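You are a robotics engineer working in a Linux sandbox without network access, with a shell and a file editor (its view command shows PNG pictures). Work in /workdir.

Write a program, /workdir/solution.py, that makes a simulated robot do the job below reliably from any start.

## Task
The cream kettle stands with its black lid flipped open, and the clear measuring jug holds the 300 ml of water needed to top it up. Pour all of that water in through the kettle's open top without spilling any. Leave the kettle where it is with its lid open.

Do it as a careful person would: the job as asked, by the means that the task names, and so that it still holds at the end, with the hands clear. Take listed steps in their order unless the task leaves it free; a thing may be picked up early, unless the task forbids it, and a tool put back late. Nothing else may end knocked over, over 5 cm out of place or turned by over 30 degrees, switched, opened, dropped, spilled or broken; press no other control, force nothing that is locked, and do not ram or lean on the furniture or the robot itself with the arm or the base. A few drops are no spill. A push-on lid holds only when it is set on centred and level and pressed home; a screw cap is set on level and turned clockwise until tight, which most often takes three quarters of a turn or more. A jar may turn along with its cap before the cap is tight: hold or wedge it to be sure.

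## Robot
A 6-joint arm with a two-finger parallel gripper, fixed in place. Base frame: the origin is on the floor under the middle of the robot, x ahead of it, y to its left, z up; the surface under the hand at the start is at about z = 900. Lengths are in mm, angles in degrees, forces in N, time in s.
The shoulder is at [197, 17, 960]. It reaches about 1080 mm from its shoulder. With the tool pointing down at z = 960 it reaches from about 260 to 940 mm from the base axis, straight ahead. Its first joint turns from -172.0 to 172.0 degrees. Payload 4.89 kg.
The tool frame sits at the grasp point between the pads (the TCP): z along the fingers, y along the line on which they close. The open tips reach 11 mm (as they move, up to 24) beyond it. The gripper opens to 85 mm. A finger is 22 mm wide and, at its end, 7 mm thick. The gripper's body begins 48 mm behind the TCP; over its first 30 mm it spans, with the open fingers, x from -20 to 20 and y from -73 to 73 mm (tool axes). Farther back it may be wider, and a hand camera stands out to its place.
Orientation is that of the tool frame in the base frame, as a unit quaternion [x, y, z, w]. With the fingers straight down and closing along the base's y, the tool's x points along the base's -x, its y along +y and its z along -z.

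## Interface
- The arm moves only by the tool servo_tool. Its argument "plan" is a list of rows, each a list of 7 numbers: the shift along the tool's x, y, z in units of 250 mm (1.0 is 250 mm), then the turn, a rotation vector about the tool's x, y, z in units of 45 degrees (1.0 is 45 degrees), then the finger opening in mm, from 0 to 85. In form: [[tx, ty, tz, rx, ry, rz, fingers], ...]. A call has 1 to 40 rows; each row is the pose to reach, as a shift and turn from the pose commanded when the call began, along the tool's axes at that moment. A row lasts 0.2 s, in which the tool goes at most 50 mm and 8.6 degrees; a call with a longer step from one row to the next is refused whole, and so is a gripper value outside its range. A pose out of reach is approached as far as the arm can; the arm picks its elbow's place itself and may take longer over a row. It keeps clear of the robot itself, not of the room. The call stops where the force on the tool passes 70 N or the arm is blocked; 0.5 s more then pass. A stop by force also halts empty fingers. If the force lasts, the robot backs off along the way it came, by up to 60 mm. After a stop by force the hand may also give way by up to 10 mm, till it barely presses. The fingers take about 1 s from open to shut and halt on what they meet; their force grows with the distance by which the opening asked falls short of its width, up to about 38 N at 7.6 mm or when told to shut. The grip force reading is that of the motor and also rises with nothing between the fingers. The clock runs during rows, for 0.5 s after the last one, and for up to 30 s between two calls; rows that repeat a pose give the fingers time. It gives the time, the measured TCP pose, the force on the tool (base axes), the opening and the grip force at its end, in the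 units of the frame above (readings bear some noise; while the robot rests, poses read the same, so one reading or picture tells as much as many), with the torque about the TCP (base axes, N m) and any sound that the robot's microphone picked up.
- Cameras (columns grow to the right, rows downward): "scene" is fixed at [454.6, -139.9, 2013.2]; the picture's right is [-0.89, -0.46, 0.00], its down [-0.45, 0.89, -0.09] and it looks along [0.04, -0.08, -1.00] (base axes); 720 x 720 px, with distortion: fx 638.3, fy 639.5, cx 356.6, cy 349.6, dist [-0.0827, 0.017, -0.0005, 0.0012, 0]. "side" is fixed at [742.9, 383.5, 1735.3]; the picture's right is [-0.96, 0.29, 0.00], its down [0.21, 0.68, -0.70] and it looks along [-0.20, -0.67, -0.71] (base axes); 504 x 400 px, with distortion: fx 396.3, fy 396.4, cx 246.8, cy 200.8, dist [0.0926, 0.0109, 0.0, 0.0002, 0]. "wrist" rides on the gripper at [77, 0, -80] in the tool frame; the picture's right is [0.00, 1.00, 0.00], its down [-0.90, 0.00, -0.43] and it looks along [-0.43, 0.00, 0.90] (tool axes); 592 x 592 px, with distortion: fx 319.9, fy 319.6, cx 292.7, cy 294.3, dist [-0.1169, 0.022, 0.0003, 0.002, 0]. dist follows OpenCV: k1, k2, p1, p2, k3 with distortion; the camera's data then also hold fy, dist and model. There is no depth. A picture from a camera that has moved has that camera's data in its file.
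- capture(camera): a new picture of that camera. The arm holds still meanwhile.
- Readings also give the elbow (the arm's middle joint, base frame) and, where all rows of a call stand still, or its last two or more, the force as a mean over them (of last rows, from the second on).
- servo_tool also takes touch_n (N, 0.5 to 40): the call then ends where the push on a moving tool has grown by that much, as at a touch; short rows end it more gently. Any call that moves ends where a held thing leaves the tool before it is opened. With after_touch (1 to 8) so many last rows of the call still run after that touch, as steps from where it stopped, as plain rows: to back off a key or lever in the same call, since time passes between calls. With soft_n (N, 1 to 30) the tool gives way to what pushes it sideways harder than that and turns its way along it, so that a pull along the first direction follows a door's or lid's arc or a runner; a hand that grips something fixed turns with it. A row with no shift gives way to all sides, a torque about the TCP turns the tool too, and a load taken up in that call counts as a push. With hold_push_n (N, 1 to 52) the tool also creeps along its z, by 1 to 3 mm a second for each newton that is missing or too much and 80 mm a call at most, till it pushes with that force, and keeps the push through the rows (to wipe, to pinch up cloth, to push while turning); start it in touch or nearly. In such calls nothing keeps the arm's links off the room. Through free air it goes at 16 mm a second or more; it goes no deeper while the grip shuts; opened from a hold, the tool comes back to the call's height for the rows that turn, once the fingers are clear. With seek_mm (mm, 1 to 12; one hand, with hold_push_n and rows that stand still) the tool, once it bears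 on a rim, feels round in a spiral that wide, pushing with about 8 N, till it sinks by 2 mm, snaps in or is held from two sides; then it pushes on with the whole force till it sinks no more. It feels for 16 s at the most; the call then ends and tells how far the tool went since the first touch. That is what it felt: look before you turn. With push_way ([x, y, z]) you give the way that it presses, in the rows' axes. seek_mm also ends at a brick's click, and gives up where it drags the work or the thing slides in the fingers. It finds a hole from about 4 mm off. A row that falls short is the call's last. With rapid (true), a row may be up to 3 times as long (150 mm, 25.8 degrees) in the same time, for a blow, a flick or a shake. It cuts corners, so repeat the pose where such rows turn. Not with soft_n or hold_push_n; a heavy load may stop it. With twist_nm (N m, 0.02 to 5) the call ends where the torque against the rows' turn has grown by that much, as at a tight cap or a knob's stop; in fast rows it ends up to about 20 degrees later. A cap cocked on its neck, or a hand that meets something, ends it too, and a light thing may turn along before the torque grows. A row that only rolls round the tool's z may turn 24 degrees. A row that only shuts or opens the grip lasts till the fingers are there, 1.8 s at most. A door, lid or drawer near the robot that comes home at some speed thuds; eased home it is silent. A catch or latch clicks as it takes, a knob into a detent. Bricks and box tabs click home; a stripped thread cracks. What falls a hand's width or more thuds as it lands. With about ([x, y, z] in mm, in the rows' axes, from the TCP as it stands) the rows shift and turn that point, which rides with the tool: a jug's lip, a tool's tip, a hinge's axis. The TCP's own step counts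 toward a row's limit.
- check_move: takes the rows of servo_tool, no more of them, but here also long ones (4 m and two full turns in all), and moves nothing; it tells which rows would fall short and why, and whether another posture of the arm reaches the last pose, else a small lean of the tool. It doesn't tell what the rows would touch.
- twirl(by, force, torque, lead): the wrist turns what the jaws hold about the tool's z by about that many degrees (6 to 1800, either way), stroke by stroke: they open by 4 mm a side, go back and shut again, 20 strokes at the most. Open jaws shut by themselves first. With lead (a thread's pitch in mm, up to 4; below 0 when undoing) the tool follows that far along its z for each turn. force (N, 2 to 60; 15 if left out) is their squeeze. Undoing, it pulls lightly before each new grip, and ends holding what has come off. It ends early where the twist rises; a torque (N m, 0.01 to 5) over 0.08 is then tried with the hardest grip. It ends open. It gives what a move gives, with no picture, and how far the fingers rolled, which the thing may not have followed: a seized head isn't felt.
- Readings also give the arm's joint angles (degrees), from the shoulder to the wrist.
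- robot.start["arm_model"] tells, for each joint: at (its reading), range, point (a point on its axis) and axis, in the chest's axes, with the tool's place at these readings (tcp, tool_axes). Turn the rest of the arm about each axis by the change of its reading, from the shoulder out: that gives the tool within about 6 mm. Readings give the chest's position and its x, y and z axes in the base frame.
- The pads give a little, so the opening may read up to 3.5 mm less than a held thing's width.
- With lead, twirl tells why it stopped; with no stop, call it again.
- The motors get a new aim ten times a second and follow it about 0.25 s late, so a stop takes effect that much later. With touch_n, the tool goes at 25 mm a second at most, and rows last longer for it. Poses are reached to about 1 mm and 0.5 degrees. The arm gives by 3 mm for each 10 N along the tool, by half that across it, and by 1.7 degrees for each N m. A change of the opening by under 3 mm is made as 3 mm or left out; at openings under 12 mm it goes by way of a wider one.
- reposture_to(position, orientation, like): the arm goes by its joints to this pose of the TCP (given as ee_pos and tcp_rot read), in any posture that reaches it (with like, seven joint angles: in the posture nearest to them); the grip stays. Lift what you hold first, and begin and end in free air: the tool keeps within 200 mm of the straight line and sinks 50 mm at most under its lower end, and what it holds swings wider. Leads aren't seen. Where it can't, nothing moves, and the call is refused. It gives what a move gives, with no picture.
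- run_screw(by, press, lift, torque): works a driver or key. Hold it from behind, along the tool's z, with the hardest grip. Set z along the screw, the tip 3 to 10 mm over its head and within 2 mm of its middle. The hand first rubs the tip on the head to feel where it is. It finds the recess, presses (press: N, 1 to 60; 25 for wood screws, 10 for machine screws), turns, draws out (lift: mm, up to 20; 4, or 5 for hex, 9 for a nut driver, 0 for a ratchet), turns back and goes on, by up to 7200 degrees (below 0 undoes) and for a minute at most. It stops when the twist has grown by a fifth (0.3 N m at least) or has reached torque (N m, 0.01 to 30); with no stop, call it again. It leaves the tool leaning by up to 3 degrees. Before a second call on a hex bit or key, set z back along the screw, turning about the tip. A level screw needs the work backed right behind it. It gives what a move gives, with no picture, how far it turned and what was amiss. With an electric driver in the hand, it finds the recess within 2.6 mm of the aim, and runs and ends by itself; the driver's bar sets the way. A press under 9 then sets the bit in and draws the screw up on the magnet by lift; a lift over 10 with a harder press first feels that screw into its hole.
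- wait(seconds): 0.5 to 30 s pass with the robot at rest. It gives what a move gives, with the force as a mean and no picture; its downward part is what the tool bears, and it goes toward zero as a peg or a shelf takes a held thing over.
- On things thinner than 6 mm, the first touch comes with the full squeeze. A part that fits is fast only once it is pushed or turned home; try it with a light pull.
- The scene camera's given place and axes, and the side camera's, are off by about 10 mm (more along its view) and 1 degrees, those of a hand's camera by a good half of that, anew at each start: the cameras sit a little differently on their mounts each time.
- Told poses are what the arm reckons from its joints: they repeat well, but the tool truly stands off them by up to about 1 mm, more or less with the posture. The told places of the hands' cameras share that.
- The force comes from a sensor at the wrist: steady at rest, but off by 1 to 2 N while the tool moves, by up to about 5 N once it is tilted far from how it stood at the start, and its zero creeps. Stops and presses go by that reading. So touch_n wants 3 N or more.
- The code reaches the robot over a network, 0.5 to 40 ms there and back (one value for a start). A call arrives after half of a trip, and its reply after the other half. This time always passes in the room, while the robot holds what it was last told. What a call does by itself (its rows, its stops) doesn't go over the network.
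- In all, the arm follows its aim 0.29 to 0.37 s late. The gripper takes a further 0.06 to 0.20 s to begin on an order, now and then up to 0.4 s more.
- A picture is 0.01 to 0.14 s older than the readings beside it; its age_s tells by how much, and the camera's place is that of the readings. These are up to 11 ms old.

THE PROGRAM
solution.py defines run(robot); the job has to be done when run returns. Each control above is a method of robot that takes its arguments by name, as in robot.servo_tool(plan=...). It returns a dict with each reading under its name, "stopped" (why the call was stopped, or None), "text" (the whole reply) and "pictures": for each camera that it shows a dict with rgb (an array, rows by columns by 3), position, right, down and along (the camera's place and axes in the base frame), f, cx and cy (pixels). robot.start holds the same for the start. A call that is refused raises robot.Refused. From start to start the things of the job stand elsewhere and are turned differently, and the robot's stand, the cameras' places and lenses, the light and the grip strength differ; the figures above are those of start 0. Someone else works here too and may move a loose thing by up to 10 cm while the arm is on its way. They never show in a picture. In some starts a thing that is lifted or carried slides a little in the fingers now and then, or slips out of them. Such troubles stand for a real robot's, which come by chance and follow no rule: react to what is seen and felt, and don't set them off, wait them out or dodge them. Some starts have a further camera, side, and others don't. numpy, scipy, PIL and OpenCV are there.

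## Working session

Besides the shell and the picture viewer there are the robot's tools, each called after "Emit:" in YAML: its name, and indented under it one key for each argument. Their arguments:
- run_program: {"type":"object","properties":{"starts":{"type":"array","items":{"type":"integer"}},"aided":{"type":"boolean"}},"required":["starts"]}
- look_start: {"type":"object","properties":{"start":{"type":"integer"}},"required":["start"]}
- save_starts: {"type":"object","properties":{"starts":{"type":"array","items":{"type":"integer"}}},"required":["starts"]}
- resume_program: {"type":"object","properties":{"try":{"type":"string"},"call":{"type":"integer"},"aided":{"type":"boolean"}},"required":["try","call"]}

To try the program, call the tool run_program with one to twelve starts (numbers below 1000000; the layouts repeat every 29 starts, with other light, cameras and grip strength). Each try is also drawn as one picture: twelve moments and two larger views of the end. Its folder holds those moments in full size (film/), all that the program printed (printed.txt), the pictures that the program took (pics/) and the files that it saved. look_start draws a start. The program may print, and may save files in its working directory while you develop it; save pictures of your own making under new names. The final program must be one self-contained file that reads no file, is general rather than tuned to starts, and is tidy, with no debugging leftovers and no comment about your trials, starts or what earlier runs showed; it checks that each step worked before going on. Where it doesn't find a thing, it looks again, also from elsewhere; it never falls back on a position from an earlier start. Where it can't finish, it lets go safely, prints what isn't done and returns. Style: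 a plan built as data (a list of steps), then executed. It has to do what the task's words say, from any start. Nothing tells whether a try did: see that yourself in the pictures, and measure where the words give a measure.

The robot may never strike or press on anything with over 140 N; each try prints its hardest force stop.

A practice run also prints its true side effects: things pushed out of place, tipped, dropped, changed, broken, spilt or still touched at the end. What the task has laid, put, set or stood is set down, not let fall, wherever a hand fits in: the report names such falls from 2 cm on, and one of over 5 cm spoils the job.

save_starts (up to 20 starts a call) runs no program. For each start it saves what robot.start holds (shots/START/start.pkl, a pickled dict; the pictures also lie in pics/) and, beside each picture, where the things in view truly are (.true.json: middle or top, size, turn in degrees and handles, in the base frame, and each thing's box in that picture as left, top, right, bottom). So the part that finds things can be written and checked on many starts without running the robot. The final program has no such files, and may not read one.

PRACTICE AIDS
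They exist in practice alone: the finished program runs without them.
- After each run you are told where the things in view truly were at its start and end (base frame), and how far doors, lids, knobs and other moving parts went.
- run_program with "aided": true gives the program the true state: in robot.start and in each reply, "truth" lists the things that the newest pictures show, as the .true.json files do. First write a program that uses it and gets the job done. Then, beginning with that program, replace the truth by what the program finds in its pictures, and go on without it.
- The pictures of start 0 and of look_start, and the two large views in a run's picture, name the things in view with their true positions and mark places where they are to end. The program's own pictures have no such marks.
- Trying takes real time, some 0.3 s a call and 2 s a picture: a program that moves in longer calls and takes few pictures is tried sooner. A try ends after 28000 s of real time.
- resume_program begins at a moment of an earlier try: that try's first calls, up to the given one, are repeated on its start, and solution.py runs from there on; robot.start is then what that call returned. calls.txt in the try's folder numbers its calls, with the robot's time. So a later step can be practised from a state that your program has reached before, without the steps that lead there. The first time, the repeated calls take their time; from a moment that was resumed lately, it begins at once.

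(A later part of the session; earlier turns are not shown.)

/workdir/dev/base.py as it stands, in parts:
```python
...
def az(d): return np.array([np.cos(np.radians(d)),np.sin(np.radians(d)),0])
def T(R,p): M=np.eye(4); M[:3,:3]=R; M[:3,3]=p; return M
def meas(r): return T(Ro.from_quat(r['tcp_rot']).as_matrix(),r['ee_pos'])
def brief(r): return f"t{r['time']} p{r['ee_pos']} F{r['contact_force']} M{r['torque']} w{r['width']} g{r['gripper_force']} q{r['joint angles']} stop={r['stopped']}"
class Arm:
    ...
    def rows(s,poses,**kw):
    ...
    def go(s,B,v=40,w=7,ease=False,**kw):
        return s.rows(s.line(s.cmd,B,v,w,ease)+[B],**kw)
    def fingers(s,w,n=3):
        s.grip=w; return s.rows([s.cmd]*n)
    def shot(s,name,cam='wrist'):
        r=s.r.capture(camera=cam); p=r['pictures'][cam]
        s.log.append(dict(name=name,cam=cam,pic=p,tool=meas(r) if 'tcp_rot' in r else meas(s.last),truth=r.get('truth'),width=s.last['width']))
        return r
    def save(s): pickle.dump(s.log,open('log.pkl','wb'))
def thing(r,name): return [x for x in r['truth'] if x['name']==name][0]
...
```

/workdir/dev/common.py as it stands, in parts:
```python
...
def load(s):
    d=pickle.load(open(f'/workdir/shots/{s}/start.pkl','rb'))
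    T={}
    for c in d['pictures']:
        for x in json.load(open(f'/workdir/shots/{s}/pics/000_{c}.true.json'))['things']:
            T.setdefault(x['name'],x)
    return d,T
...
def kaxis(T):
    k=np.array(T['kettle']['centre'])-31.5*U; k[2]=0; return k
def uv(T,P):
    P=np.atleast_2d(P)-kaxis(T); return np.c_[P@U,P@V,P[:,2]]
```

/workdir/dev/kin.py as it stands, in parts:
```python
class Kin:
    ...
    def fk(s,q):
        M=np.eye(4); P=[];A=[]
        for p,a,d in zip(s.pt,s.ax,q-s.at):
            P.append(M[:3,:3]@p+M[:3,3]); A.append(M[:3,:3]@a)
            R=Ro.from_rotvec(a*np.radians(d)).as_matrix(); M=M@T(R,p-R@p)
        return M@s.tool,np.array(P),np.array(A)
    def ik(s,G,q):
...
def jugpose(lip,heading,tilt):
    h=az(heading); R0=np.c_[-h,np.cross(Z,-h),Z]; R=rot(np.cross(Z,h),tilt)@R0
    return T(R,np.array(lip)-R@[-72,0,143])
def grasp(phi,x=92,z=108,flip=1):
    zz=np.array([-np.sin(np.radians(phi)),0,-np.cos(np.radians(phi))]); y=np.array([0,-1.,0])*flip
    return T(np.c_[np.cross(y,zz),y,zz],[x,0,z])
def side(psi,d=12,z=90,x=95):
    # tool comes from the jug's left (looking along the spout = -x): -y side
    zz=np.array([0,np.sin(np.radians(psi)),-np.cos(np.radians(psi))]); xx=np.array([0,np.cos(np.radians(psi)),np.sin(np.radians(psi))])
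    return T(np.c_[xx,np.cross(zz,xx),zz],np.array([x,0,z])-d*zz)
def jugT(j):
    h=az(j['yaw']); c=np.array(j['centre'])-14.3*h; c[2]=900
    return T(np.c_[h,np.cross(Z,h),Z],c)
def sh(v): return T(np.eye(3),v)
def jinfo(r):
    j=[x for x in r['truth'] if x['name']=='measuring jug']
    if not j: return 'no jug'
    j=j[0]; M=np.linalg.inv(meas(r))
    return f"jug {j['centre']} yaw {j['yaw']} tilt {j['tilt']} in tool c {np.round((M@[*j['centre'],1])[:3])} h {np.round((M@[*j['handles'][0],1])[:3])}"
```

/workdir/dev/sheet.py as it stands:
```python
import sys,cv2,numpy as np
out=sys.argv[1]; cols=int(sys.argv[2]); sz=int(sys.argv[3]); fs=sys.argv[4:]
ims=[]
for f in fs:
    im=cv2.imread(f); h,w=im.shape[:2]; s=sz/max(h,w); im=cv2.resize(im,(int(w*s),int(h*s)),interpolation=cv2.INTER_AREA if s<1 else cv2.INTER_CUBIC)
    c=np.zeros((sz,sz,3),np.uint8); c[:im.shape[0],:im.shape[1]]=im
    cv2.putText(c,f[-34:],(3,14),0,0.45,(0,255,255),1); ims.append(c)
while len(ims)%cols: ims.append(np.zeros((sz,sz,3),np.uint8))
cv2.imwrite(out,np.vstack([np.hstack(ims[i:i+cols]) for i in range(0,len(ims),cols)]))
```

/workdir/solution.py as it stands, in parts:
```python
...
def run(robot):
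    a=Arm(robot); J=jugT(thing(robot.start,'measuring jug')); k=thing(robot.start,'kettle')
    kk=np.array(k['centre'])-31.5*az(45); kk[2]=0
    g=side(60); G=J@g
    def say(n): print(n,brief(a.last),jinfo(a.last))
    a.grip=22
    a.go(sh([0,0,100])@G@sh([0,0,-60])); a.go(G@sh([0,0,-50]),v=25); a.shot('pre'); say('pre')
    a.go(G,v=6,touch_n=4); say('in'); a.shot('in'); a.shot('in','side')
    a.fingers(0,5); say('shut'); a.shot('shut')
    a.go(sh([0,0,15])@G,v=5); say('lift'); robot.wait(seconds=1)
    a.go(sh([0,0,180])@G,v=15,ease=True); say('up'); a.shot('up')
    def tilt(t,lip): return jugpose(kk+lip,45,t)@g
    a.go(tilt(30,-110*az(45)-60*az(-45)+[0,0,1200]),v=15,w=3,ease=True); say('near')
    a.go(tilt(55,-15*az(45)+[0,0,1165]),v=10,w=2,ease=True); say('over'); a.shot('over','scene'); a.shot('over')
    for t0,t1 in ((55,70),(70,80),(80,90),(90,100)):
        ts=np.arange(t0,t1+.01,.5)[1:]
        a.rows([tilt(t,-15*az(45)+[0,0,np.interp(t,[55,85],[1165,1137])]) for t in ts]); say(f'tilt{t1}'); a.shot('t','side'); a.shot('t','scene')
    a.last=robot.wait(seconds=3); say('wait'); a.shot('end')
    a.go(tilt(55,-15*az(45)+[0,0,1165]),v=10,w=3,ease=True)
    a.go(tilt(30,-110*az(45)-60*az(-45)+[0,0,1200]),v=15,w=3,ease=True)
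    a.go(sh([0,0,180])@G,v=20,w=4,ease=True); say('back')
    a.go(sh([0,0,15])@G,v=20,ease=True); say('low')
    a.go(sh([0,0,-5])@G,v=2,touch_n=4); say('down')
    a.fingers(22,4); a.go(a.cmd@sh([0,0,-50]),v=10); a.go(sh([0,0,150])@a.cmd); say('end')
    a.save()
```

View /tmp/a.png

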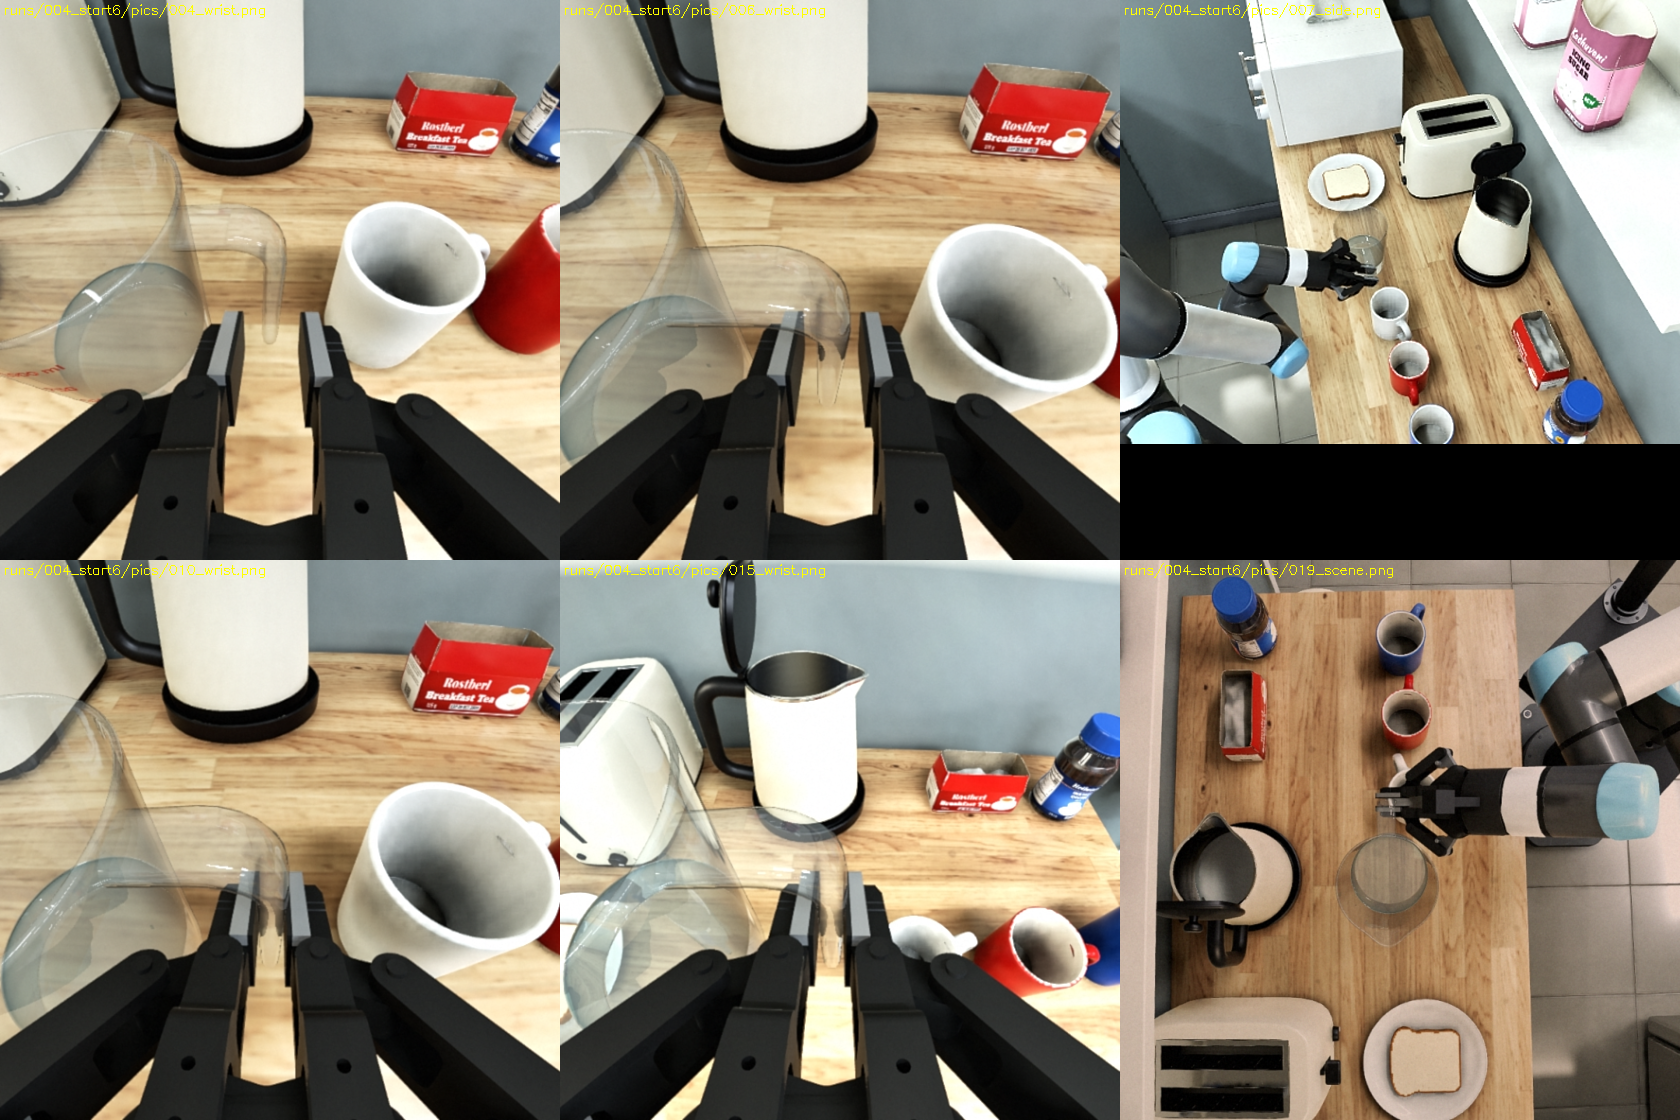

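```bash
cd /workdir/dev; cat > t2.py <<'E'
exec(open('base.py').read()); exec(open('kin.py').read())
from common import load,kaxis,uv,U,V
np.set_printoptions(precision=0,suppress=True,linewidth=200)
for psi in (60,70,80):
 for head in (30,45,60):
  out=[]
  for s in range(29):
    d,Tr=load(s); K=Kin(d); k=kaxis(Tr)
    q=np.array([-15,0,110,0,-110,15.]); qs=[]
    for t in (0,25,50,60,70,80,90,100,105):
        lip=k-15*az(head)+[0,0,1165 if t<60 else 1140]
        G=jugpose(lip,head,t)@side(psi); q=K.ik(G,q)
        if q is None: break
        M,P,A=K.fk(q); qs.append(np.r_[q,uv(Tr,P[3])[0],uv(Tr,P[4])[0]])
    if q is None: print('  fail',s,t)
    else: out.append(qs[2:])
  out=np.array(out).reshape(-1,12); print(psi,head,out.min(0),out.max(0))
E
python3 t2.py
```

```text
  fail 2 70
  fail 3 70
  fail 4 70
  fail 7 60
  fail 17 80
  fail 22 70
  fail 25 80
  fail 26 60
60 30 [ -31.   13.   13.  -56. -174. -159. -119. -167. 1337.    5. -250. 1337.] [  -4.   50.   72.   59. -139.  -14.   23.  -87. 1428.  135. -160. 1428.]
60 45 [ -39.    8.   22.  -47. -162. -125. -188. -187. 1374.  -62. -249. 1374.] [  -2.   45.   77.   17. -118.  -30.  -20. -111. 1433.   91. -176. 1433.]
60 60 [ -46.    6.   32.  -40. -144. -113. -248. -211. 1380. -121. -255. 1380.] [  -5.   37.   84.   11.  -98.  -42.  -72. -109. 1435.   34. -161. 1435.]
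70 30 [ -34.    5.   15.  -39. -168. -128. -150. -203. 1383.  -26. -244. 1383.] [  -1.   50.   81.   14. -130.  -25.    3. -131. 1410.  113. -212. 1410.]
70 45 [ -43.    2.   40.  -26. -151. -113. -222. -211. 1391.  -96. -252. 1391.] [  -3.   37.   85.    6. -107.  -40.  -46. -151. 1412.   57. -212. 1412.]
70 60 [ -50.    2.   48.  -25. -132. -109. -283. -224. 1392. -157. -256. 1392.] [  -7.   30.   86.    5.  -85.  -47. -111. -138. 1413.   -5. -184. 1413.]
80 30 [ -37.   -2.   27.  -16. -158. -111. -184. -245. 1379.  -58. -262. 1378.] [  -2.   43.   92.    0. -120.  -41.  -17. -158. 1407.   81. -243. 1407.]
80 45 [ -47.   -3.   46.  -11. -139. -108. -257. -244. 1379. -130. -255. 1379.] [  -5.   32.   93.    0.  -95.  -46.  -83. -174. 1407.   18. -238. 1407.]
80 60 [ -55.   -1.   56.  -13. -119. -106. -317. -231. 1379. -192. -251. 1379.] [ -11.   25.   91.   -0.  -73.  -49. -154. -160. 1407.  -47. -197. 1407.]
```

```bash
cd /workdir; cat >> dev/kin.py <<'E'
def q6(r): return np.delete(np.array(r['joint angles'],float),2)
def q7(q): return [float(x) for x in np.insert(q,2,0)]
def planar(c,yaw): h=az(yaw); return T(np.c_[h,np.cross(Z,h),Z],[c[0],c[1],900])
E
cat > dev/e3.py <<'E'
def run(robot):
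    a=Arm(robot); K=Kin(robot.start); k=thing(robot.start,'kettle')
    kk=np.array(k['centre'])-31.5*az(45); kk[2]=0
    def say(n):
        print(n,brief(a.last),jinfo(a.last))
        e=np.linalg.inv(a.cmd)@meas(a.last)
        assert np.linalg.norm(e[:3,3])<12, 'lost'
    def jug():
        a.last=a.shot('j','scene'); return thing(a.last,'measuring jug')
    def posture(G,seed):
        q=K.ik(G,seed)
        a.last=robot.reposture_to(position=[float(x) for x in G[:3,3]],orientation=[float(x) for x in Ro.from_matrix(G[:3,:3]).as_quat()],like=q7(q)); a.cmd=meas(a.last); say('posture')
    def shift(c1,y1):
        j=jug(); J=jugT(j); y0=j['yaw']%360; y1=y1%360
        flip=1 if max(y0,y1)<260 else -1
        g=grasp(0,90,108,flip)
        if flip<0: y0=(y0+180)%360-180; y1=(y1+180)%360-180
        G=J@g; caz=(y0+(0 if flip>0 else 180))%360
        q=K.ik(sh([0,0,150])@G,[-15,0,70,65,90,-15+180-caz]); a.grip=50
        posture(sh([0,0,150])@G,q)
        j2=jug()
        if np.linalg.norm(np.array(j2['centre'])-j['centre'])>3: print('MOVED',j2); return shift(c1,y1)
        a.go(sh([0,0,60])@G,v=25); say('pre')
        j2=jug()
        if np.linalg.norm(np.array(j2['centre'])-j['centre'])>3: print('MOVED2',j2); a.go(sh([0,0,150])@G); return shift(c1,y1)
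        a.go(G,v=6,touch_n=4); say('in'); a.fingers(0,5); say('shut')
        a.go(sh([0,0,22])@G,v=5); say('lift'); a.shot('held')
        n=int(abs(y1-y0)/3)+10; ts=(1-np.cos(np.pi*np.arange(1,n+1)/n))/2
        a.rows([sh([0,0,22])@planar(J[:2,3]*(1-t)+np.array(c1[:2])*t,y0+(y1-y0)*t)@g for t in ts]); say('turned')
        a.go(sh([0,0,-22])@a.cmd,v=3); say('down'); a.fingers(50,4); a.go(sh([0,0,150])@a.cmd,v=25); say('left')
        return J[:3,3],y0
    j=jug(); home=None
    if abs(j['yaw']%360-225)>12: home=shift(kk+60*az(45)-290*az(-45),225)
    J=jugT(jug()); g=side(70,12,92); G=J@g
    a.grip=24
    posture(T(G[:3,:3],[430,60,1300]),[-15,0,110,0,-110,15.])
    a.go(sh([0,0,100])@G@sh([0,0,-60])); J=jugT(jug()); G=J@g
    a.go(G@sh([0,0,-50]),v=25); a.shot('pre'); say('pre')
    a.go(G,v=6,touch_n=4); say('in')
    a.fingers(0,5); say('shut'); a.shot('shut')
    a.go(sh([0,0,20])@G,v=5); say('lift')
    a.go(sh([0,0,180])@G,v=15,ease=True); say('up'); a.shot('up')
    def tilt(t,lip): return jugpose(kk+lip,50,t)@g
    a.go(tilt(35,-110*az(45)-60*az(-45)+[0,0,1200]),v=15,w=3,ease=True); say('near')
    a.go(tilt(55,-15*az(45)+[0,0,1165]),v=10,w=2,ease=True); say('over'); a.shot('over','scene'); a.shot('over')
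    for t0,t1 in ((55,65),(65,70),(70,75),(75,80),(80,90),(90,100)):
        ts=np.arange(t0,t1+.01,.5)[1:]
        a.rows([tilt(t,-15*az(45)+[0,0,np.interp(t,[55,85],[1165,1137])]) for t in ts]); say(f'tilt{t1}')
        if t1 in (75,80): a.shot('t','side'); a.shot('t','scene')
    a.last=robot.wait(seconds=3); say('wait'); a.shot('end')
    a.go(tilt(55,-15*az(45)+[0,0,1165]),v=10,w=3,ease=True); say('over')
    a.go(tilt(35,-110*az(45)-60*az(-45)+[0,0,1200]),v=15,w=3,ease=True)
    a.go(sh([0,0,180])@G,v=20,w=4,ease=True); say('back'); a.shot('back')
    a.go(sh([0,0,15])@G,v=20,ease=True); say('low')
    a.go(sh([0,0,-3])@G,v=2,touch_n=4); say('down')
    a.fingers(24,4); a.go(a.cmd@sh([0,0,-50]),v=10); a.go(T(G[:3,:3],sh([0,0,200])[:3,3]+a.cmd[:3,3])); say('end')
    a.save()
E
cat dev/base.py dev/kin.py dev/e3.py > solution.py
```

```text
(no output)
```

Emit:
run_program:
  starts: [1]
  aided: true

```text
start 1: the program crashed; ended at 0 s after 2 calls; force stops 0; side effects: none; picture: runs/005_start1/film.png
truly, at the start (base frame, mm): measuring jug middle [569.0, -23.0, 972.0], turned 139.0 degrees; kettle middle [724.0, -196.0, 1014.0], turned 45.0 degrees; mug middle [227.0, -310.0, 947.0], turned -165.0 degrees; mug middle [320.0, -218.0, 947.0], turned -140.0 degrees; lid middle [488.0, -516.0, 1053.0], turned -135.0 degrees; mug middle [412.0, -126.0, 947.0], turned -115.0 degrees
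truly, at the end (base frame, mm): measuring jug middle [569.0, -23.0, 972.0], turned 139.0 degrees; kettle middle [724.0, -196.0, 1014.0], turned 45.0 degrees; mug middle [227.0, -310.0, 947.0], turned -165.0 degrees; mug middle [320.0, -218.0, 947.0], turned -140.0 degrees; lid middle [488.0, -516.0, 1053.0], turned -135.0 degrees; mug middle [412.0, -126.0, 947.0], turned -115.0 degrees
Traceback (most recent call last):
  File "solution.py", line 127, in run
    if abs(j['yaw']%360-225)>12: home=shift(kk+60*az(45)-290*az(-45),225)
                                      ~~~~~^^^^^^^^^^^^^^^^^^^^^^^^^^^^^^
  File "solution.py", line 108, in shift
    j=jug(); J=jugT(j); y0=j['yaw']%360; y1=y1%360
  File "solution.py", line 103, in jug
    a.last=a.shot('j','scene'); return thing(a.last,'measuring jug')
           ~~~~~~^^^^^^^^^^^^^
  File "solution.py", line 39, in shot
    s.log.append(dict(name=name,cam=cam,pic=p,tool=meas(r) if 'tcp_rot' in r else meas(s.last),truth=r.get('truth'),width=s.last['width']))
                                                                                  ~~~~^^^^^^^^
  File "solution.py", line 8, in meas
    def meas(r): return T(Ro.from_quat(r['tcp_rot']).as_matrix(),r['ee_pos'])
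                                       ~^^^^^^^^^^^
KeyError: 'tcp_rot'
```

```bash
cd /workdir; sed -i "s/a.last=a.shot('j','scene'); return thing(a.last,'measuring jug')/return thing(a.shot('j','scene'),'measuring jug')/" dev/e3.py; cat dev/base.py dev/kin.py dev/e3.py > solution.py
```

```text
(no output)
```

Emit:
run_program:
  starts: [1]
  aided: true

```text
start 1: the program ran to its end; ended at 116 s after 51 calls; force stops 0; side effects: none; picture: runs/006_start1/film.png
truly, at the start (base frame, mm): measuring jug middle [569.0, -23.0, 972.0], turned 139.0 degrees; kettle middle [724.0, -196.0, 1014.0], turned 45.0 degrees; mug middle [227.0, -310.0, 947.0], turned -165.0 degrees; mug middle [320.0, -218.0, 947.0], turned -140.0 degrees; lid middle [488.0, -516.0, 1053.0], turned -135.0 degrees; mug middle [412.0, -126.0, 947.0], turned -115.0 degrees
truly, at the end (base frame, mm): measuring jug middle [529.0, 18.0, 972.0], turned -135.0 degrees; kettle middle [724.0, -196.0, 1014.0], turned 45.0 degrees; mug middle [412.0, -126.0, 947.0], turned -115.0 degrees; kettle lid middle [739.0, -180.0, 1172.0], turned to 81.8 degrees (shut 0.0, open 82.0); mug middle [320.0, -218.0, 947.0], turned -140.0 degrees; toaster browning dial middle [773.0, 64.0, 938.0], turned to 100.0 degrees (shut 0.0, open 250.0)
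truly, parts that move: kettle lid turns from 0 (shut) to 82 (open) degrees: 82 at the start, 81.8 to 82 on the way, 81.8 at the end; toaster browning dial turns from 0 (shut) to 250 (open) degrees: 100 at the start, 100 to 100 on the way, 100 at the end; kettle switch turns from 0 (shut) to 14 (open) degrees: 0 at the start, 0 to 0 on the way, 0 at the end; toaster cancel button slides from 0 (shut) to 2 (open) mm: -0 at the start, -0 to -0 on the way, -0 at the end; toaster lever slides from 0 (shut) to 76 (open) mm: -0 at the start, -0 to -0 on the way, -0 at the end
22.2, 8.5, 0.0, 78.0, -3.3, -127.8, -90.0] stop=None jug [643.0, -285.0, 1225.0] yaw 51.0 tilt 92 in tool c [-22. -80.  19.] h [-12.  -0.  16.]
tilt100 t84.1 p[671.6, -234.9, 1310.7] F[1.3, 2.6, -4.0] M[-0.32, -0.22, -0.26] w9.7 g42.7 q[-18.9, 9.7, 0.0, 77.9, 2.4, -130.8, -102.4] stop=None jug [654.0, -272.0, 1237.0] yaw 50.0 tilt 102 in tool c [-21. -80.  19.] h [-12.   0.  15.]
wait t87.6 p[671.6, -234.8, 1310.4] F[1.4, 2.8, -4.3] M[-0.34, -0.24, -0.28] w9.7 g42.8 q[-18.9, 9.7, 0.0, 77.9, 2.4, -130.8, -102.4] stop=None jug [654.0, -272.0, 1237.0] yaw 50.0 tilt 102 in tool c [-21. -79.  19.] h [-12.   1.  15.]
over t93.3 p[596.1, -324.3, 1276.0] F[1.1, 3.0, -3.8] M[-0.46, -0.09, -0.3] w9.7 g42.8 q[-35.7, 4.5, 0.0, 80.0, -17.5, -110.5, -52.5] stop=None jug [619.0, -313.0, 1195.0] yaw -130.0 tilt 57 in tool c [-22. -80.  19.] h [-11.   0.  16.]
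back t104.1 p[464.6, -30.3, 1176.7] F[0.7, 2.2, -2.8] M[-0.4, 0.04, -0.2] w9.7 g42.5 q[-0.2, -13.5, 0.0, 107.2, -23.8, -132.3, 19.4] stop=None jug [529.0, 18.0, 1150.0] yaw -136.0 tilt 2 in tool c [-22. -80.  19.] h [-12.   0.  16.]
low t107.8 p[464.9, -30.6, 1011.2] F[0.4, 2.6, -2.7] M[-0.42, 0.05, -0.23] w9.7 g42.7 q[-0.3, -6.1, 0.0, 126.8, 3.2, -132.2, 19.3] stop=None jug [529.0, 18.0, 984.0] yaw -136.0 tilt 2 in tool c [-22. -80.  18.] h [-13.   0.  16.]
STOP time: 110.1
ee_pos: [464.7, -30.2, 999.3]
tcp_rot: [0.752, -0.323, 0.532, 0.219]
contact_force: [1.3, 2.4, -1.6]
torque: [-0.28, -0.1, -0.25]
width: 9.7
gripper_force: 43.1
joint angles: [-0.3, -5.2, 0.0, 128.1, 5.9, -132.0, 19.7]
elbow: [20.9, 6.9, 1382.9]
joints allow a turn about the tool's z of: [150.0, -190.0]
chest position: [-0.1, 0.2, 960.0]
chest axes: [[1.0, 0.0, 0.0], [0.0, 1.0, 0.0], [0.0, 0.0, 1.0]]
stopped in row 9: the force on the tool changed by as much as was asked; the commanded pose now lies on the row's line, as far along as the tool got
down t110.1 p[464.7, -30.2, 999.3] F[1.3, 2.4, -1.6] M[-0.28, -0.1, -0.25] w9.7 g43.1 q[-0.3, -5.2, 0.0, 128.1, 5.9, -132.0, 19.7] stop=stopped in row 9: the force on the tool changed by as much as was asked; the commanded pose now lies on the row's line, as far along as the tool got jug [530.0, 19.0, 974.0] yaw -135.0 tilt 1 in tool c [-21. -81.  18.] h [-12.   0.  16.]
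end t115.5 p[434.4, 5.3, 1215.9] F[0.7, 2.0, -1.9] M[-0.35, -0.14, -0.21] w23.5 g0.0 q[9.1, -13.1, 0.0, 101.8, -33.9, -140.9, 25.7] stop=None jug [529.0, 18.0, 972.0] yaw -135.0 tilt 0 in tool c [-209.  -80.  136.] h [-202.   -0.  134.]
```

```bash
cd /workdir; cut -c1-230 $(ls -d runs/* | tail -1)/printed.txt | head -22
```

```text
posture t2.9 p[512.1, 27.0, 1158.1] F[-0.1, 0.8, -0.8] M[-0.08, -0.06, 0.0] w85.3 g0.1 q[-13.7, -7.9, 0.0, 95.1, 87.2, 90.2, 27.4] stop=None jug [569.0, -23.0, 972.0] yaw 139.0 tilt 0 in tool c [-75.   0. 186.] h [  5.  -1. 178.]
pre t4.6 p[511.6, 26.5, 1067.9] F[0.1, 0.2, 0.0] M[0.0, -0.01, 0.0] w50.4 g0.0 q[-14.0, -7.2, 0.0, 107.8, 100.5, 89.7, 27.0] stop=None jug [569.0, -23.0, 972.0] yaw 139.0 tilt 0 in tool c [-76.  -0.  96.] h [ 4. -1. 88.]
in t7.9 p[511.7, 26.6, 1007.9] F[0.7, 0.6, -0.4] M[-0.05, 0.06, 0.01] w50.4 g0.0 q[-14.0, -4.9, 0.0, 114.9, 109.9, 89.7, 27.1] stop=None jug [569.0, -23.0, 972.0] yaw 139.0 tilt 0 in tool c [-76.   0.  36.] h [ 4. -1. 28.]
shut t10.4 p[511.6, 26.7, 1007.9] F[-0.5, 1.6, 1.0] M[-0.21, 0.1, -0.04] w22.1 g42.3 q[-14.0, -4.9, 0.0, 114.8, 109.9, 89.8, 27.1] stop=None jug [569.0, -23.0, 973.0] yaw 139.0 tilt 0 in tool c [-76.   0.  35.] h [ 5.  0. 28.]
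lift t12.3 p[511.3, 27.0, 1029.9] F[-0.1, 0.9, -3.4] M[0.0, 0.13, -0.04] w22.1 g42.8 q[-14.0, -6.0, 0.0, 112.4, 106.4, 89.6, 27.1] stop=None jug [566.0, -20.0, 982.0] yaw 139.0 tilt 9 in tool c [-72.   0.  48.] h [ 6.  0. 28.]
turned t20.6 p[475.6, -34.7, 1030.2] F[0.2, 0.0, -1.4] M[-0.15, -0.02, -0.1] w22.1 g42.1 q[-23.7, -11.5, 0.0, 117.0, 105.9, 89.8, -68.4] stop=None jug [528.0, 15.0, 982.0] yaw -136.0 tilt 9 in tool c [-72.  -1.  49.] h [ 6. -0. 28
down t23.1 p[475.1, -34.3, 1009.0] F[-0.2, -0.3, -0.9] M[-0.12, -0.15, -0.11] w22.1 g42.8 q[-23.7, -10.7, 0.0, 119.6, 109.4, 89.7, -68.4] stop=None jug [530.0, 18.0, 973.0] yaw -136.0 tilt 0 in tool c [-76.  -1.  37.] h [ 4.  0. 2
left t27.2 p[475.5, -34.7, 1157.7] F[-0.1, 0.4, -1.7] M[-0.03, -0.04, -0.02] w50.4 g0.1 q[-23.8, -13.1, 0.0, 99.3, 86.1, 89.6, -69.0] stop=None jug [530.0, 18.0, 972.0] yaw -136.0 tilt 0 in tool c [-75.  -2. 186.] h [  6.  -1. 178
posture t32.8 p[430.0, 59.8, 1300.0] F[0.9, 2.2, -1.5] M[-0.32, -0.1, -0.26] w50.4 g0.0 q[20.7, -5.4, 0.0, 84.5, -53.6, -149.5, 38.6] stop=None jug [530.0, 18.0, 972.0] yaw -136.0 tilt 0 in tool c [-274.  -43.  206.] h [-266.   37
pre t36.6 p[432.4, 3.9, 1013.3] F[0.9, 2.0, -1.8] M[-0.36, -0.1, -0.21] w24.4 g0.0 q[8.5, -6.2, 0.0, 127.2, -1.1, -140.0, 25.6] stop=None jug [530.0, 18.0, 972.0] yaw -136.0 tilt 0 in tool c [-19. -80.  68.] h [-12.   1.  66.]
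in t39.4 p[464.5, -30.2, 996.4] F[0.5, 2.4, -1.7] M[-0.39, -0.11, -0.23] w24.4 g0.0 q[-0.1, -4.7, 0.0, 128.1, 5.8, -132.5, 19.4] stop=None jug [530.0, 18.0, 972.0] yaw -136.0 tilt 0 in tool c [-19. -81.  19.] h [-12.   0.  16.]
shut t41.7 p[464.6, -30.0, 996.9] F[1.5, 2.5, 0.0] M[-0.01, -0.62, -0.25] w10.1 g42.7 q[-0.3, -5.0, 0.0, 128.3, 6.0, -132.0, 20.1] stop=None jug [530.0, 18.0, 973.0] yaw -136.0 tilt 0 in tool c [-20. -80.  19.] h [-12.  -0.  15.]
lift t43.4 p[464.3, -30.3, 1016.3] F[0.5, 2.0, -6.4] M[-0.61, 0.18, -0.19] w9.7 g43.7 q[-0.1, -6.5, 0.0, 126.4, 2.6, -132.6, 19.0] stop=None jug [529.0, 17.0, 989.0] yaw -136.0 tilt 3 in tool c [-22. -79.  19.] h [-12.  -0.  16.]
up t47.9 p[464.7, -29.9, 1176.6] F[0.3, 2.7, -6.2] M[-0.63, 0.2, -0.24] w10.1 g42.7 q[-0.1, -13.6, 0.0, 107.4, -23.4, -132.4, 19.2] stop=None jug [529.0, 18.0, 1149.0] yaw -136.0 tilt 2 in tool c [-23. -79.  19.] h [-12.   0.  16.
near t56.4 p[468.3, -371.6, 1257.8] F[0.3, 2.4, -6.2] M[-0.51, 0.06, -0.2] w10.1 g43.0 q[-59.8, -8.9, 0.0, 92.9, -22.3, -82.4, -38.9] stop=None jug [508.0, -341.0, 1190.0] yaw -130.0 tilt 38 in tool c [-22. -79.  19.] h [-12.   0.
over t61.9 p[596.0, -324.4, 1275.8] F[-0.1, 1.7, -6.2] M[-0.37, -0.04, -0.06] w9.7 g43.0 q[-35.7, 4.6, 0.0, 79.9, -17.7, -110.6, -52.0] stop=None jug [619.0, -313.0, 1195.0] yaw -130.0 tilt 57 in tool c [-22. -80.  19.] h [-13.   
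tilt65 t66.6 p[610.1, -308.6, 1287.8] F[0.6, 1.8, -5.8] M[-0.4, -0.11, -0.15] w9.7 g42.6 q[-31.9, 5.5, 0.0, 78.9, -14.8, -115.8, -62.0] stop=None jug [624.0, -308.0, 1204.0] yaw -130.0 tilt 67 in tool c [-22. -80.  19.] h [-12.   
tilt70 t69.2 p[617.5, -299.0, 1293.2] F[1.2, 2.0, -4.8] M[-0.33, -0.11, -0.23] w9.7 g43.3 q[-29.6, 6.2, 0.0, 78.2, -13.2, -119.3, -67.1] stop=None jug [627.0, -304.0, 1209.0] yaw -130.0 tilt 72 in tool c [-22. -80.  19.] h [-12.  
tilt75 t71.9 p[625.4, -289.4, 1296.6] F[0.4, 1.8, -4.6] M[-0.34, -0.17, -0.13] w9.7 g42.8 q[-27.7, 6.8, 0.0, 78.0, -11.1, -121.7, -72.5] stop=None jug [630.0, -300.0, 1213.0] yaw -130.0 tilt 77 in tool c [-22. -79.  19.] h [-12.  
tilt80 t74.7 p[634.1, -279.1, 1298.8] F[0.9, 2.0, -4.4] M[-0.37, -0.19, -0.16] w9.7 g42.9 q[-25.9, 7.2, 0.0, 78.4, -8.3, -123.6, -78.2] stop=None jug [634.0, -296.0, 1215.0] yaw -130.0 tilt 82 in tool c [-22. -80.  19.] h [-12.   
tilt90 t79.4 p[652.3, -257.2, 1305.2] F[0.6, 2.2, -3.5] M[-0.3, -0.17, -0.16] w9.7 g43.0 q[-22.2, 8.5, 0.0, 78.0, -3.3, -127.8, -90.0] stop=None jug [643.0, -285.0, 1225.0] yaw 51.0 tilt 92 in tool c [-22. -80.  19.] h [-12.  -0. 
tilt100 t84.1 p[671.6, -234.9, 1310.7] F[1.3, 2.6, -4.0] M[-0.32, -0.22, -0.26] w9.7 g42.7 q[-18.9, 9.7, 0.0, 77.9, 2.4, -130.8, -102.4] stop=None jug [654.0, -272.0, 1237.0] yaw 50.0 tilt 102 in tool c [-21. -80.  19.] h [-12.   
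```

```bash
cd /workdir; ls runs/006_start1/pics | grep png | tr '\n' ' '; python3 dev/sheet.py /tmp/a.png 3 600 $(ls runs/006_start1/pics/*.png | tail -8) runs/006_start1/film/$(ls runs/006_start1/film | sed -n 9p)
```

```text
000_scene.png 000_side.png 000_wrist.png 001_scene.png 002_scene.png 004_scene.png 006_scene.png 011_wrist.png 018_scene.png 022_scene.png 024_wrist.png 028_wrist.png 032_wrist.png 037_scene.png 038_wrist.png 043_side.png 044_scene.png 046_side.png 047_scene.png 052_wrist.png 058_wrist.png 
```

View /tmp/a.png

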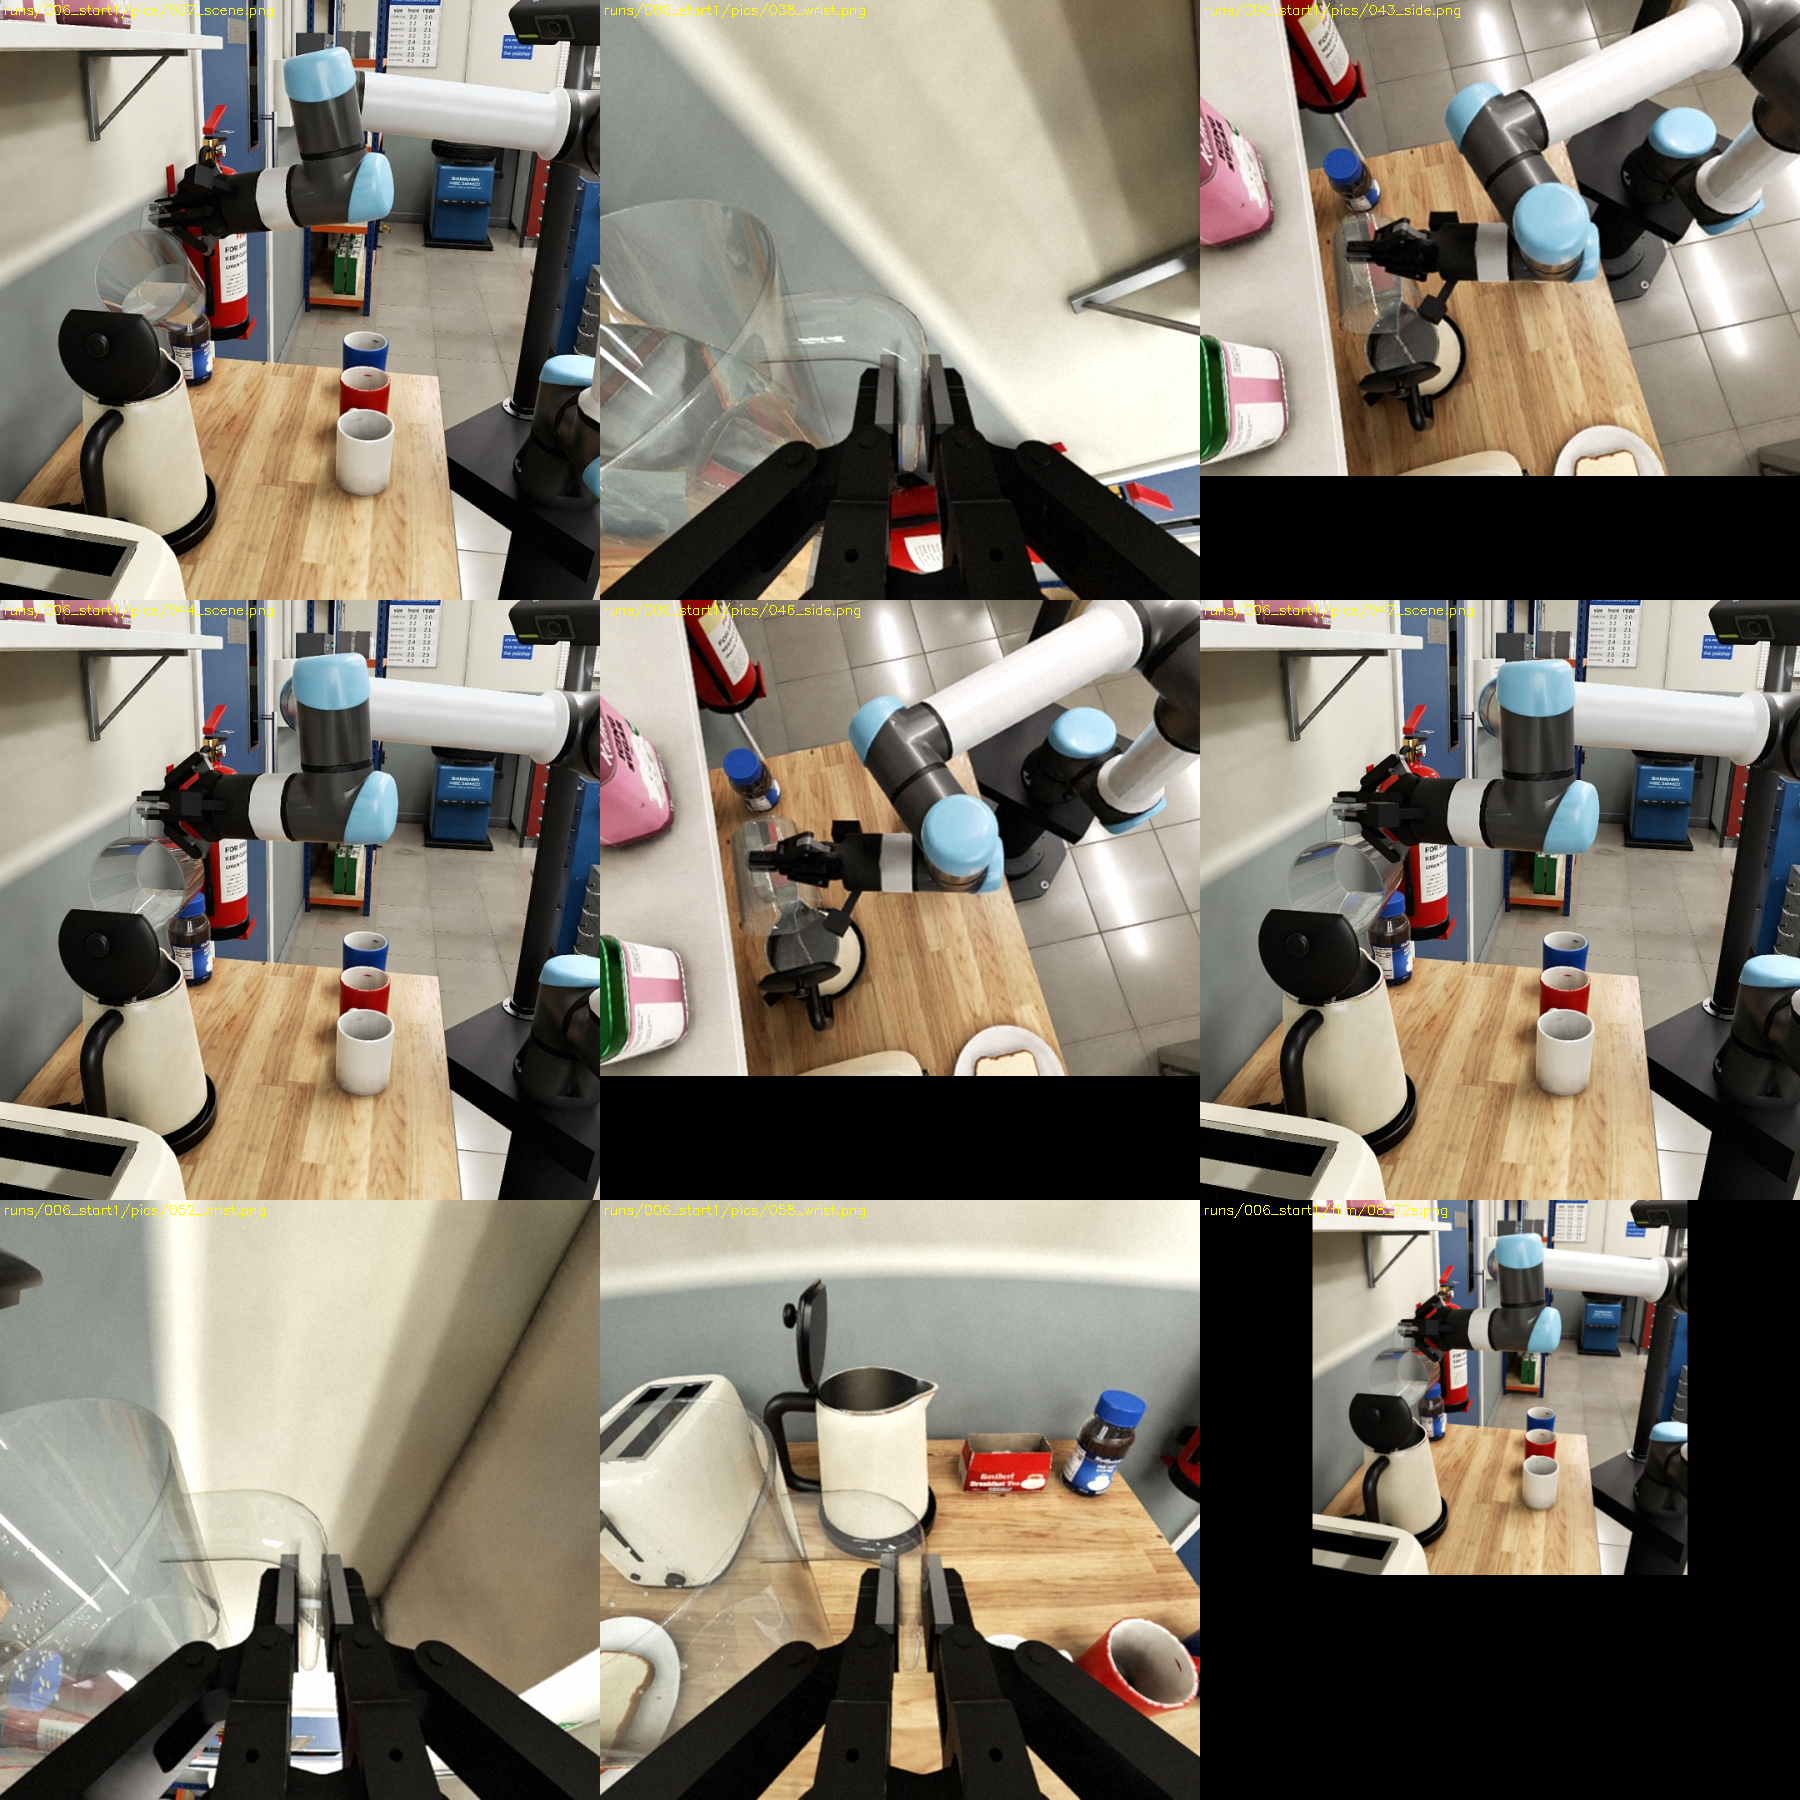

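```bash
cd /workdir; cat > dev/e4.py <<'E'
def run(robot):
    a=Arm(robot)
    def say(n): print(n,a.last['width'],a.last['gripper_force'],jinfo(a.last),a.last['stopped'] and 'STOP')
    for phi,x,z in ((0,74,138),(0,80,125),(0,86,135),(0,90,120),(0,95,98),(30,84,122),(45,92,120),(45,80,112)):
        J=jugT(thing(a.shot('j','scene'),'measuring jug')); G=J@grasp(phi,x,z,1); a.grip=45
        a.go(G@sh([0,0,-70])); a.go(G,v=15); a.fingers(0,5)
        t=0
        for h in (12,24,36):
            a.go(sh([0,0,h])@G,v=5); 
        a.last=robot.wait(seconds=3); say((phi,x,z))
        a.go(G,v=3); a.fingers(45,4); a.go(G@sh([0,0,-70]))
E
cat dev/base.py dev/kin.py dev/e4.py > solution.py
```

```text
(no output)
```

Emit:
run_program:
  starts: [6]
  aided: true

```text
start 6: the program ran to its end; ended at 159 s after 88 calls; force stops 0; side effects: none; picture: runs/007_start6/film.png
truly, at the start (base frame, mm): measuring jug middle [603.0, -57.0, 972.0], turned -135.0 degrees; kettle middle [811.0, -271.0, 1014.0], turned 45.0 degrees; mug middle [499.0, -202.0, 947.0], turned -115.0 degrees
truly, at the end (base frame, mm): measuring jug middle [599.0, -66.0, 972.0], turned -135.0 degrees; kettle middle [811.0, -271.0, 1014.0], turned 45.0 degrees; mug middle [499.0, -202.0, 947.0], turned -115.0 degrees; mug middle [407.0, -294.0, 947.0], turned -140.0 degrees; mug middle [315.0, -385.0, 947.0], turned -165.0 degrees; kettle base middle [787.0, -295.0, 911.0], turned -135.0 degrees; kettle lid middle [826.0, -256.0, 1172.0], turned to 82.0 degrees (shut 0.0, open 82.0); tea box middle [601.0, -488.0, 939.0], turned -135.0 degrees; toaster browning dial middle [860.0, -12.0, 938.0], turned to 100.0 degrees (shut 0.0, open 250.0); slice of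 bread middle [795.0, 124.0, 913.0]; side plate middle [796.0, 124.0, 910.0], turned 45.0 degrees; kettle switch middle [896.0, -323.0, 938.0], turned to 0.0 degrees (shut 0.0, open 14.0); toaster cancel button middle [905.0, 28.0, 938.0], slid to -0.0 (shut 0.0, open 2.0); lid middle [488.0, -587.0, 1053.0], turned -135.0 degrees; toaster lever middle [959.0, -68.0, 1026.0], slid to -0.0 (shut 0.0, open 76.0)
truly, parts that move: kettle lid turns from 0 (shut) to 82 (open) degrees: 82 at the start, 82 to 82 on the way, 82 at the end; toaster browning dial turns from 0 (shut) to 250 (open) degrees: 100 at the start, 100 to 100 on the way, 100 at the end; toaster cancel button slides from 0 (shut) to 2 (open) mm: -0 at the start, -0 to -0 on the way, -0 at the end; toaster lever slides from 0 (shut) to 76 (open) mm: -0 at the start, -0 to -0 on the way, -0 at the end; kettle switch turns from 0 (shut) to 14 (open) degrees: 0 at the start, 0 to 0 on the way, 0 at the end
(0, 74, 138) 21.5 30.9 jug [596.0, -64.0, 999.0] yaw -135.0 tilt 9 in tool c [-50.  -1.  75.] h [28.  0. 56.] None
(0, 80, 125) 21.2 31.0 jug [590.0, -71.0, 991.0] yaw -135.0 tilt 15 in tool c [-49.  -1.  70.] h [27.  0. 42.] None
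(0, 86, 135) 22.0 30.8 jug [591.0, -71.0, 987.0] yaw -135.0 tilt 17 in tool c [-57.  -0.  84.] h [19.  0. 54.] None
(0, 90, 120) 22.0 30.6 jug [594.0, -69.0, 987.0] yaw -135.0 tilt 16 in tool c [-65.  -0.  69.] h [10.  0. 40.] None
(0, 95, 98) 22.0 31.1 jug [599.0, -65.0, 987.0] yaw -135.0 tilt 16 in tool c [-77.  -0.  47.] h [-1.  0. 19.] None
(30, 84, 122) 21.2 30.6 jug [592.0, -72.0, 994.0] yaw -135.0 tilt 12 in tool c [-17.   0.  84.] h [38.  0. 24.] None
(45, 92, 120) 21.5 30.9 jug [590.0, -74.0, 987.0] yaw -135.0 tilt 16 in tool c [ 4. -0. 93.] h [36.  1. 18.] None
(45, 80, 112) 21.5 30.7 jug [598.0, -65.0, 1008.0] yaw -135.0 tilt 0 in tool c [-18.   1.  74.] h [33.  1. 12.] None
```

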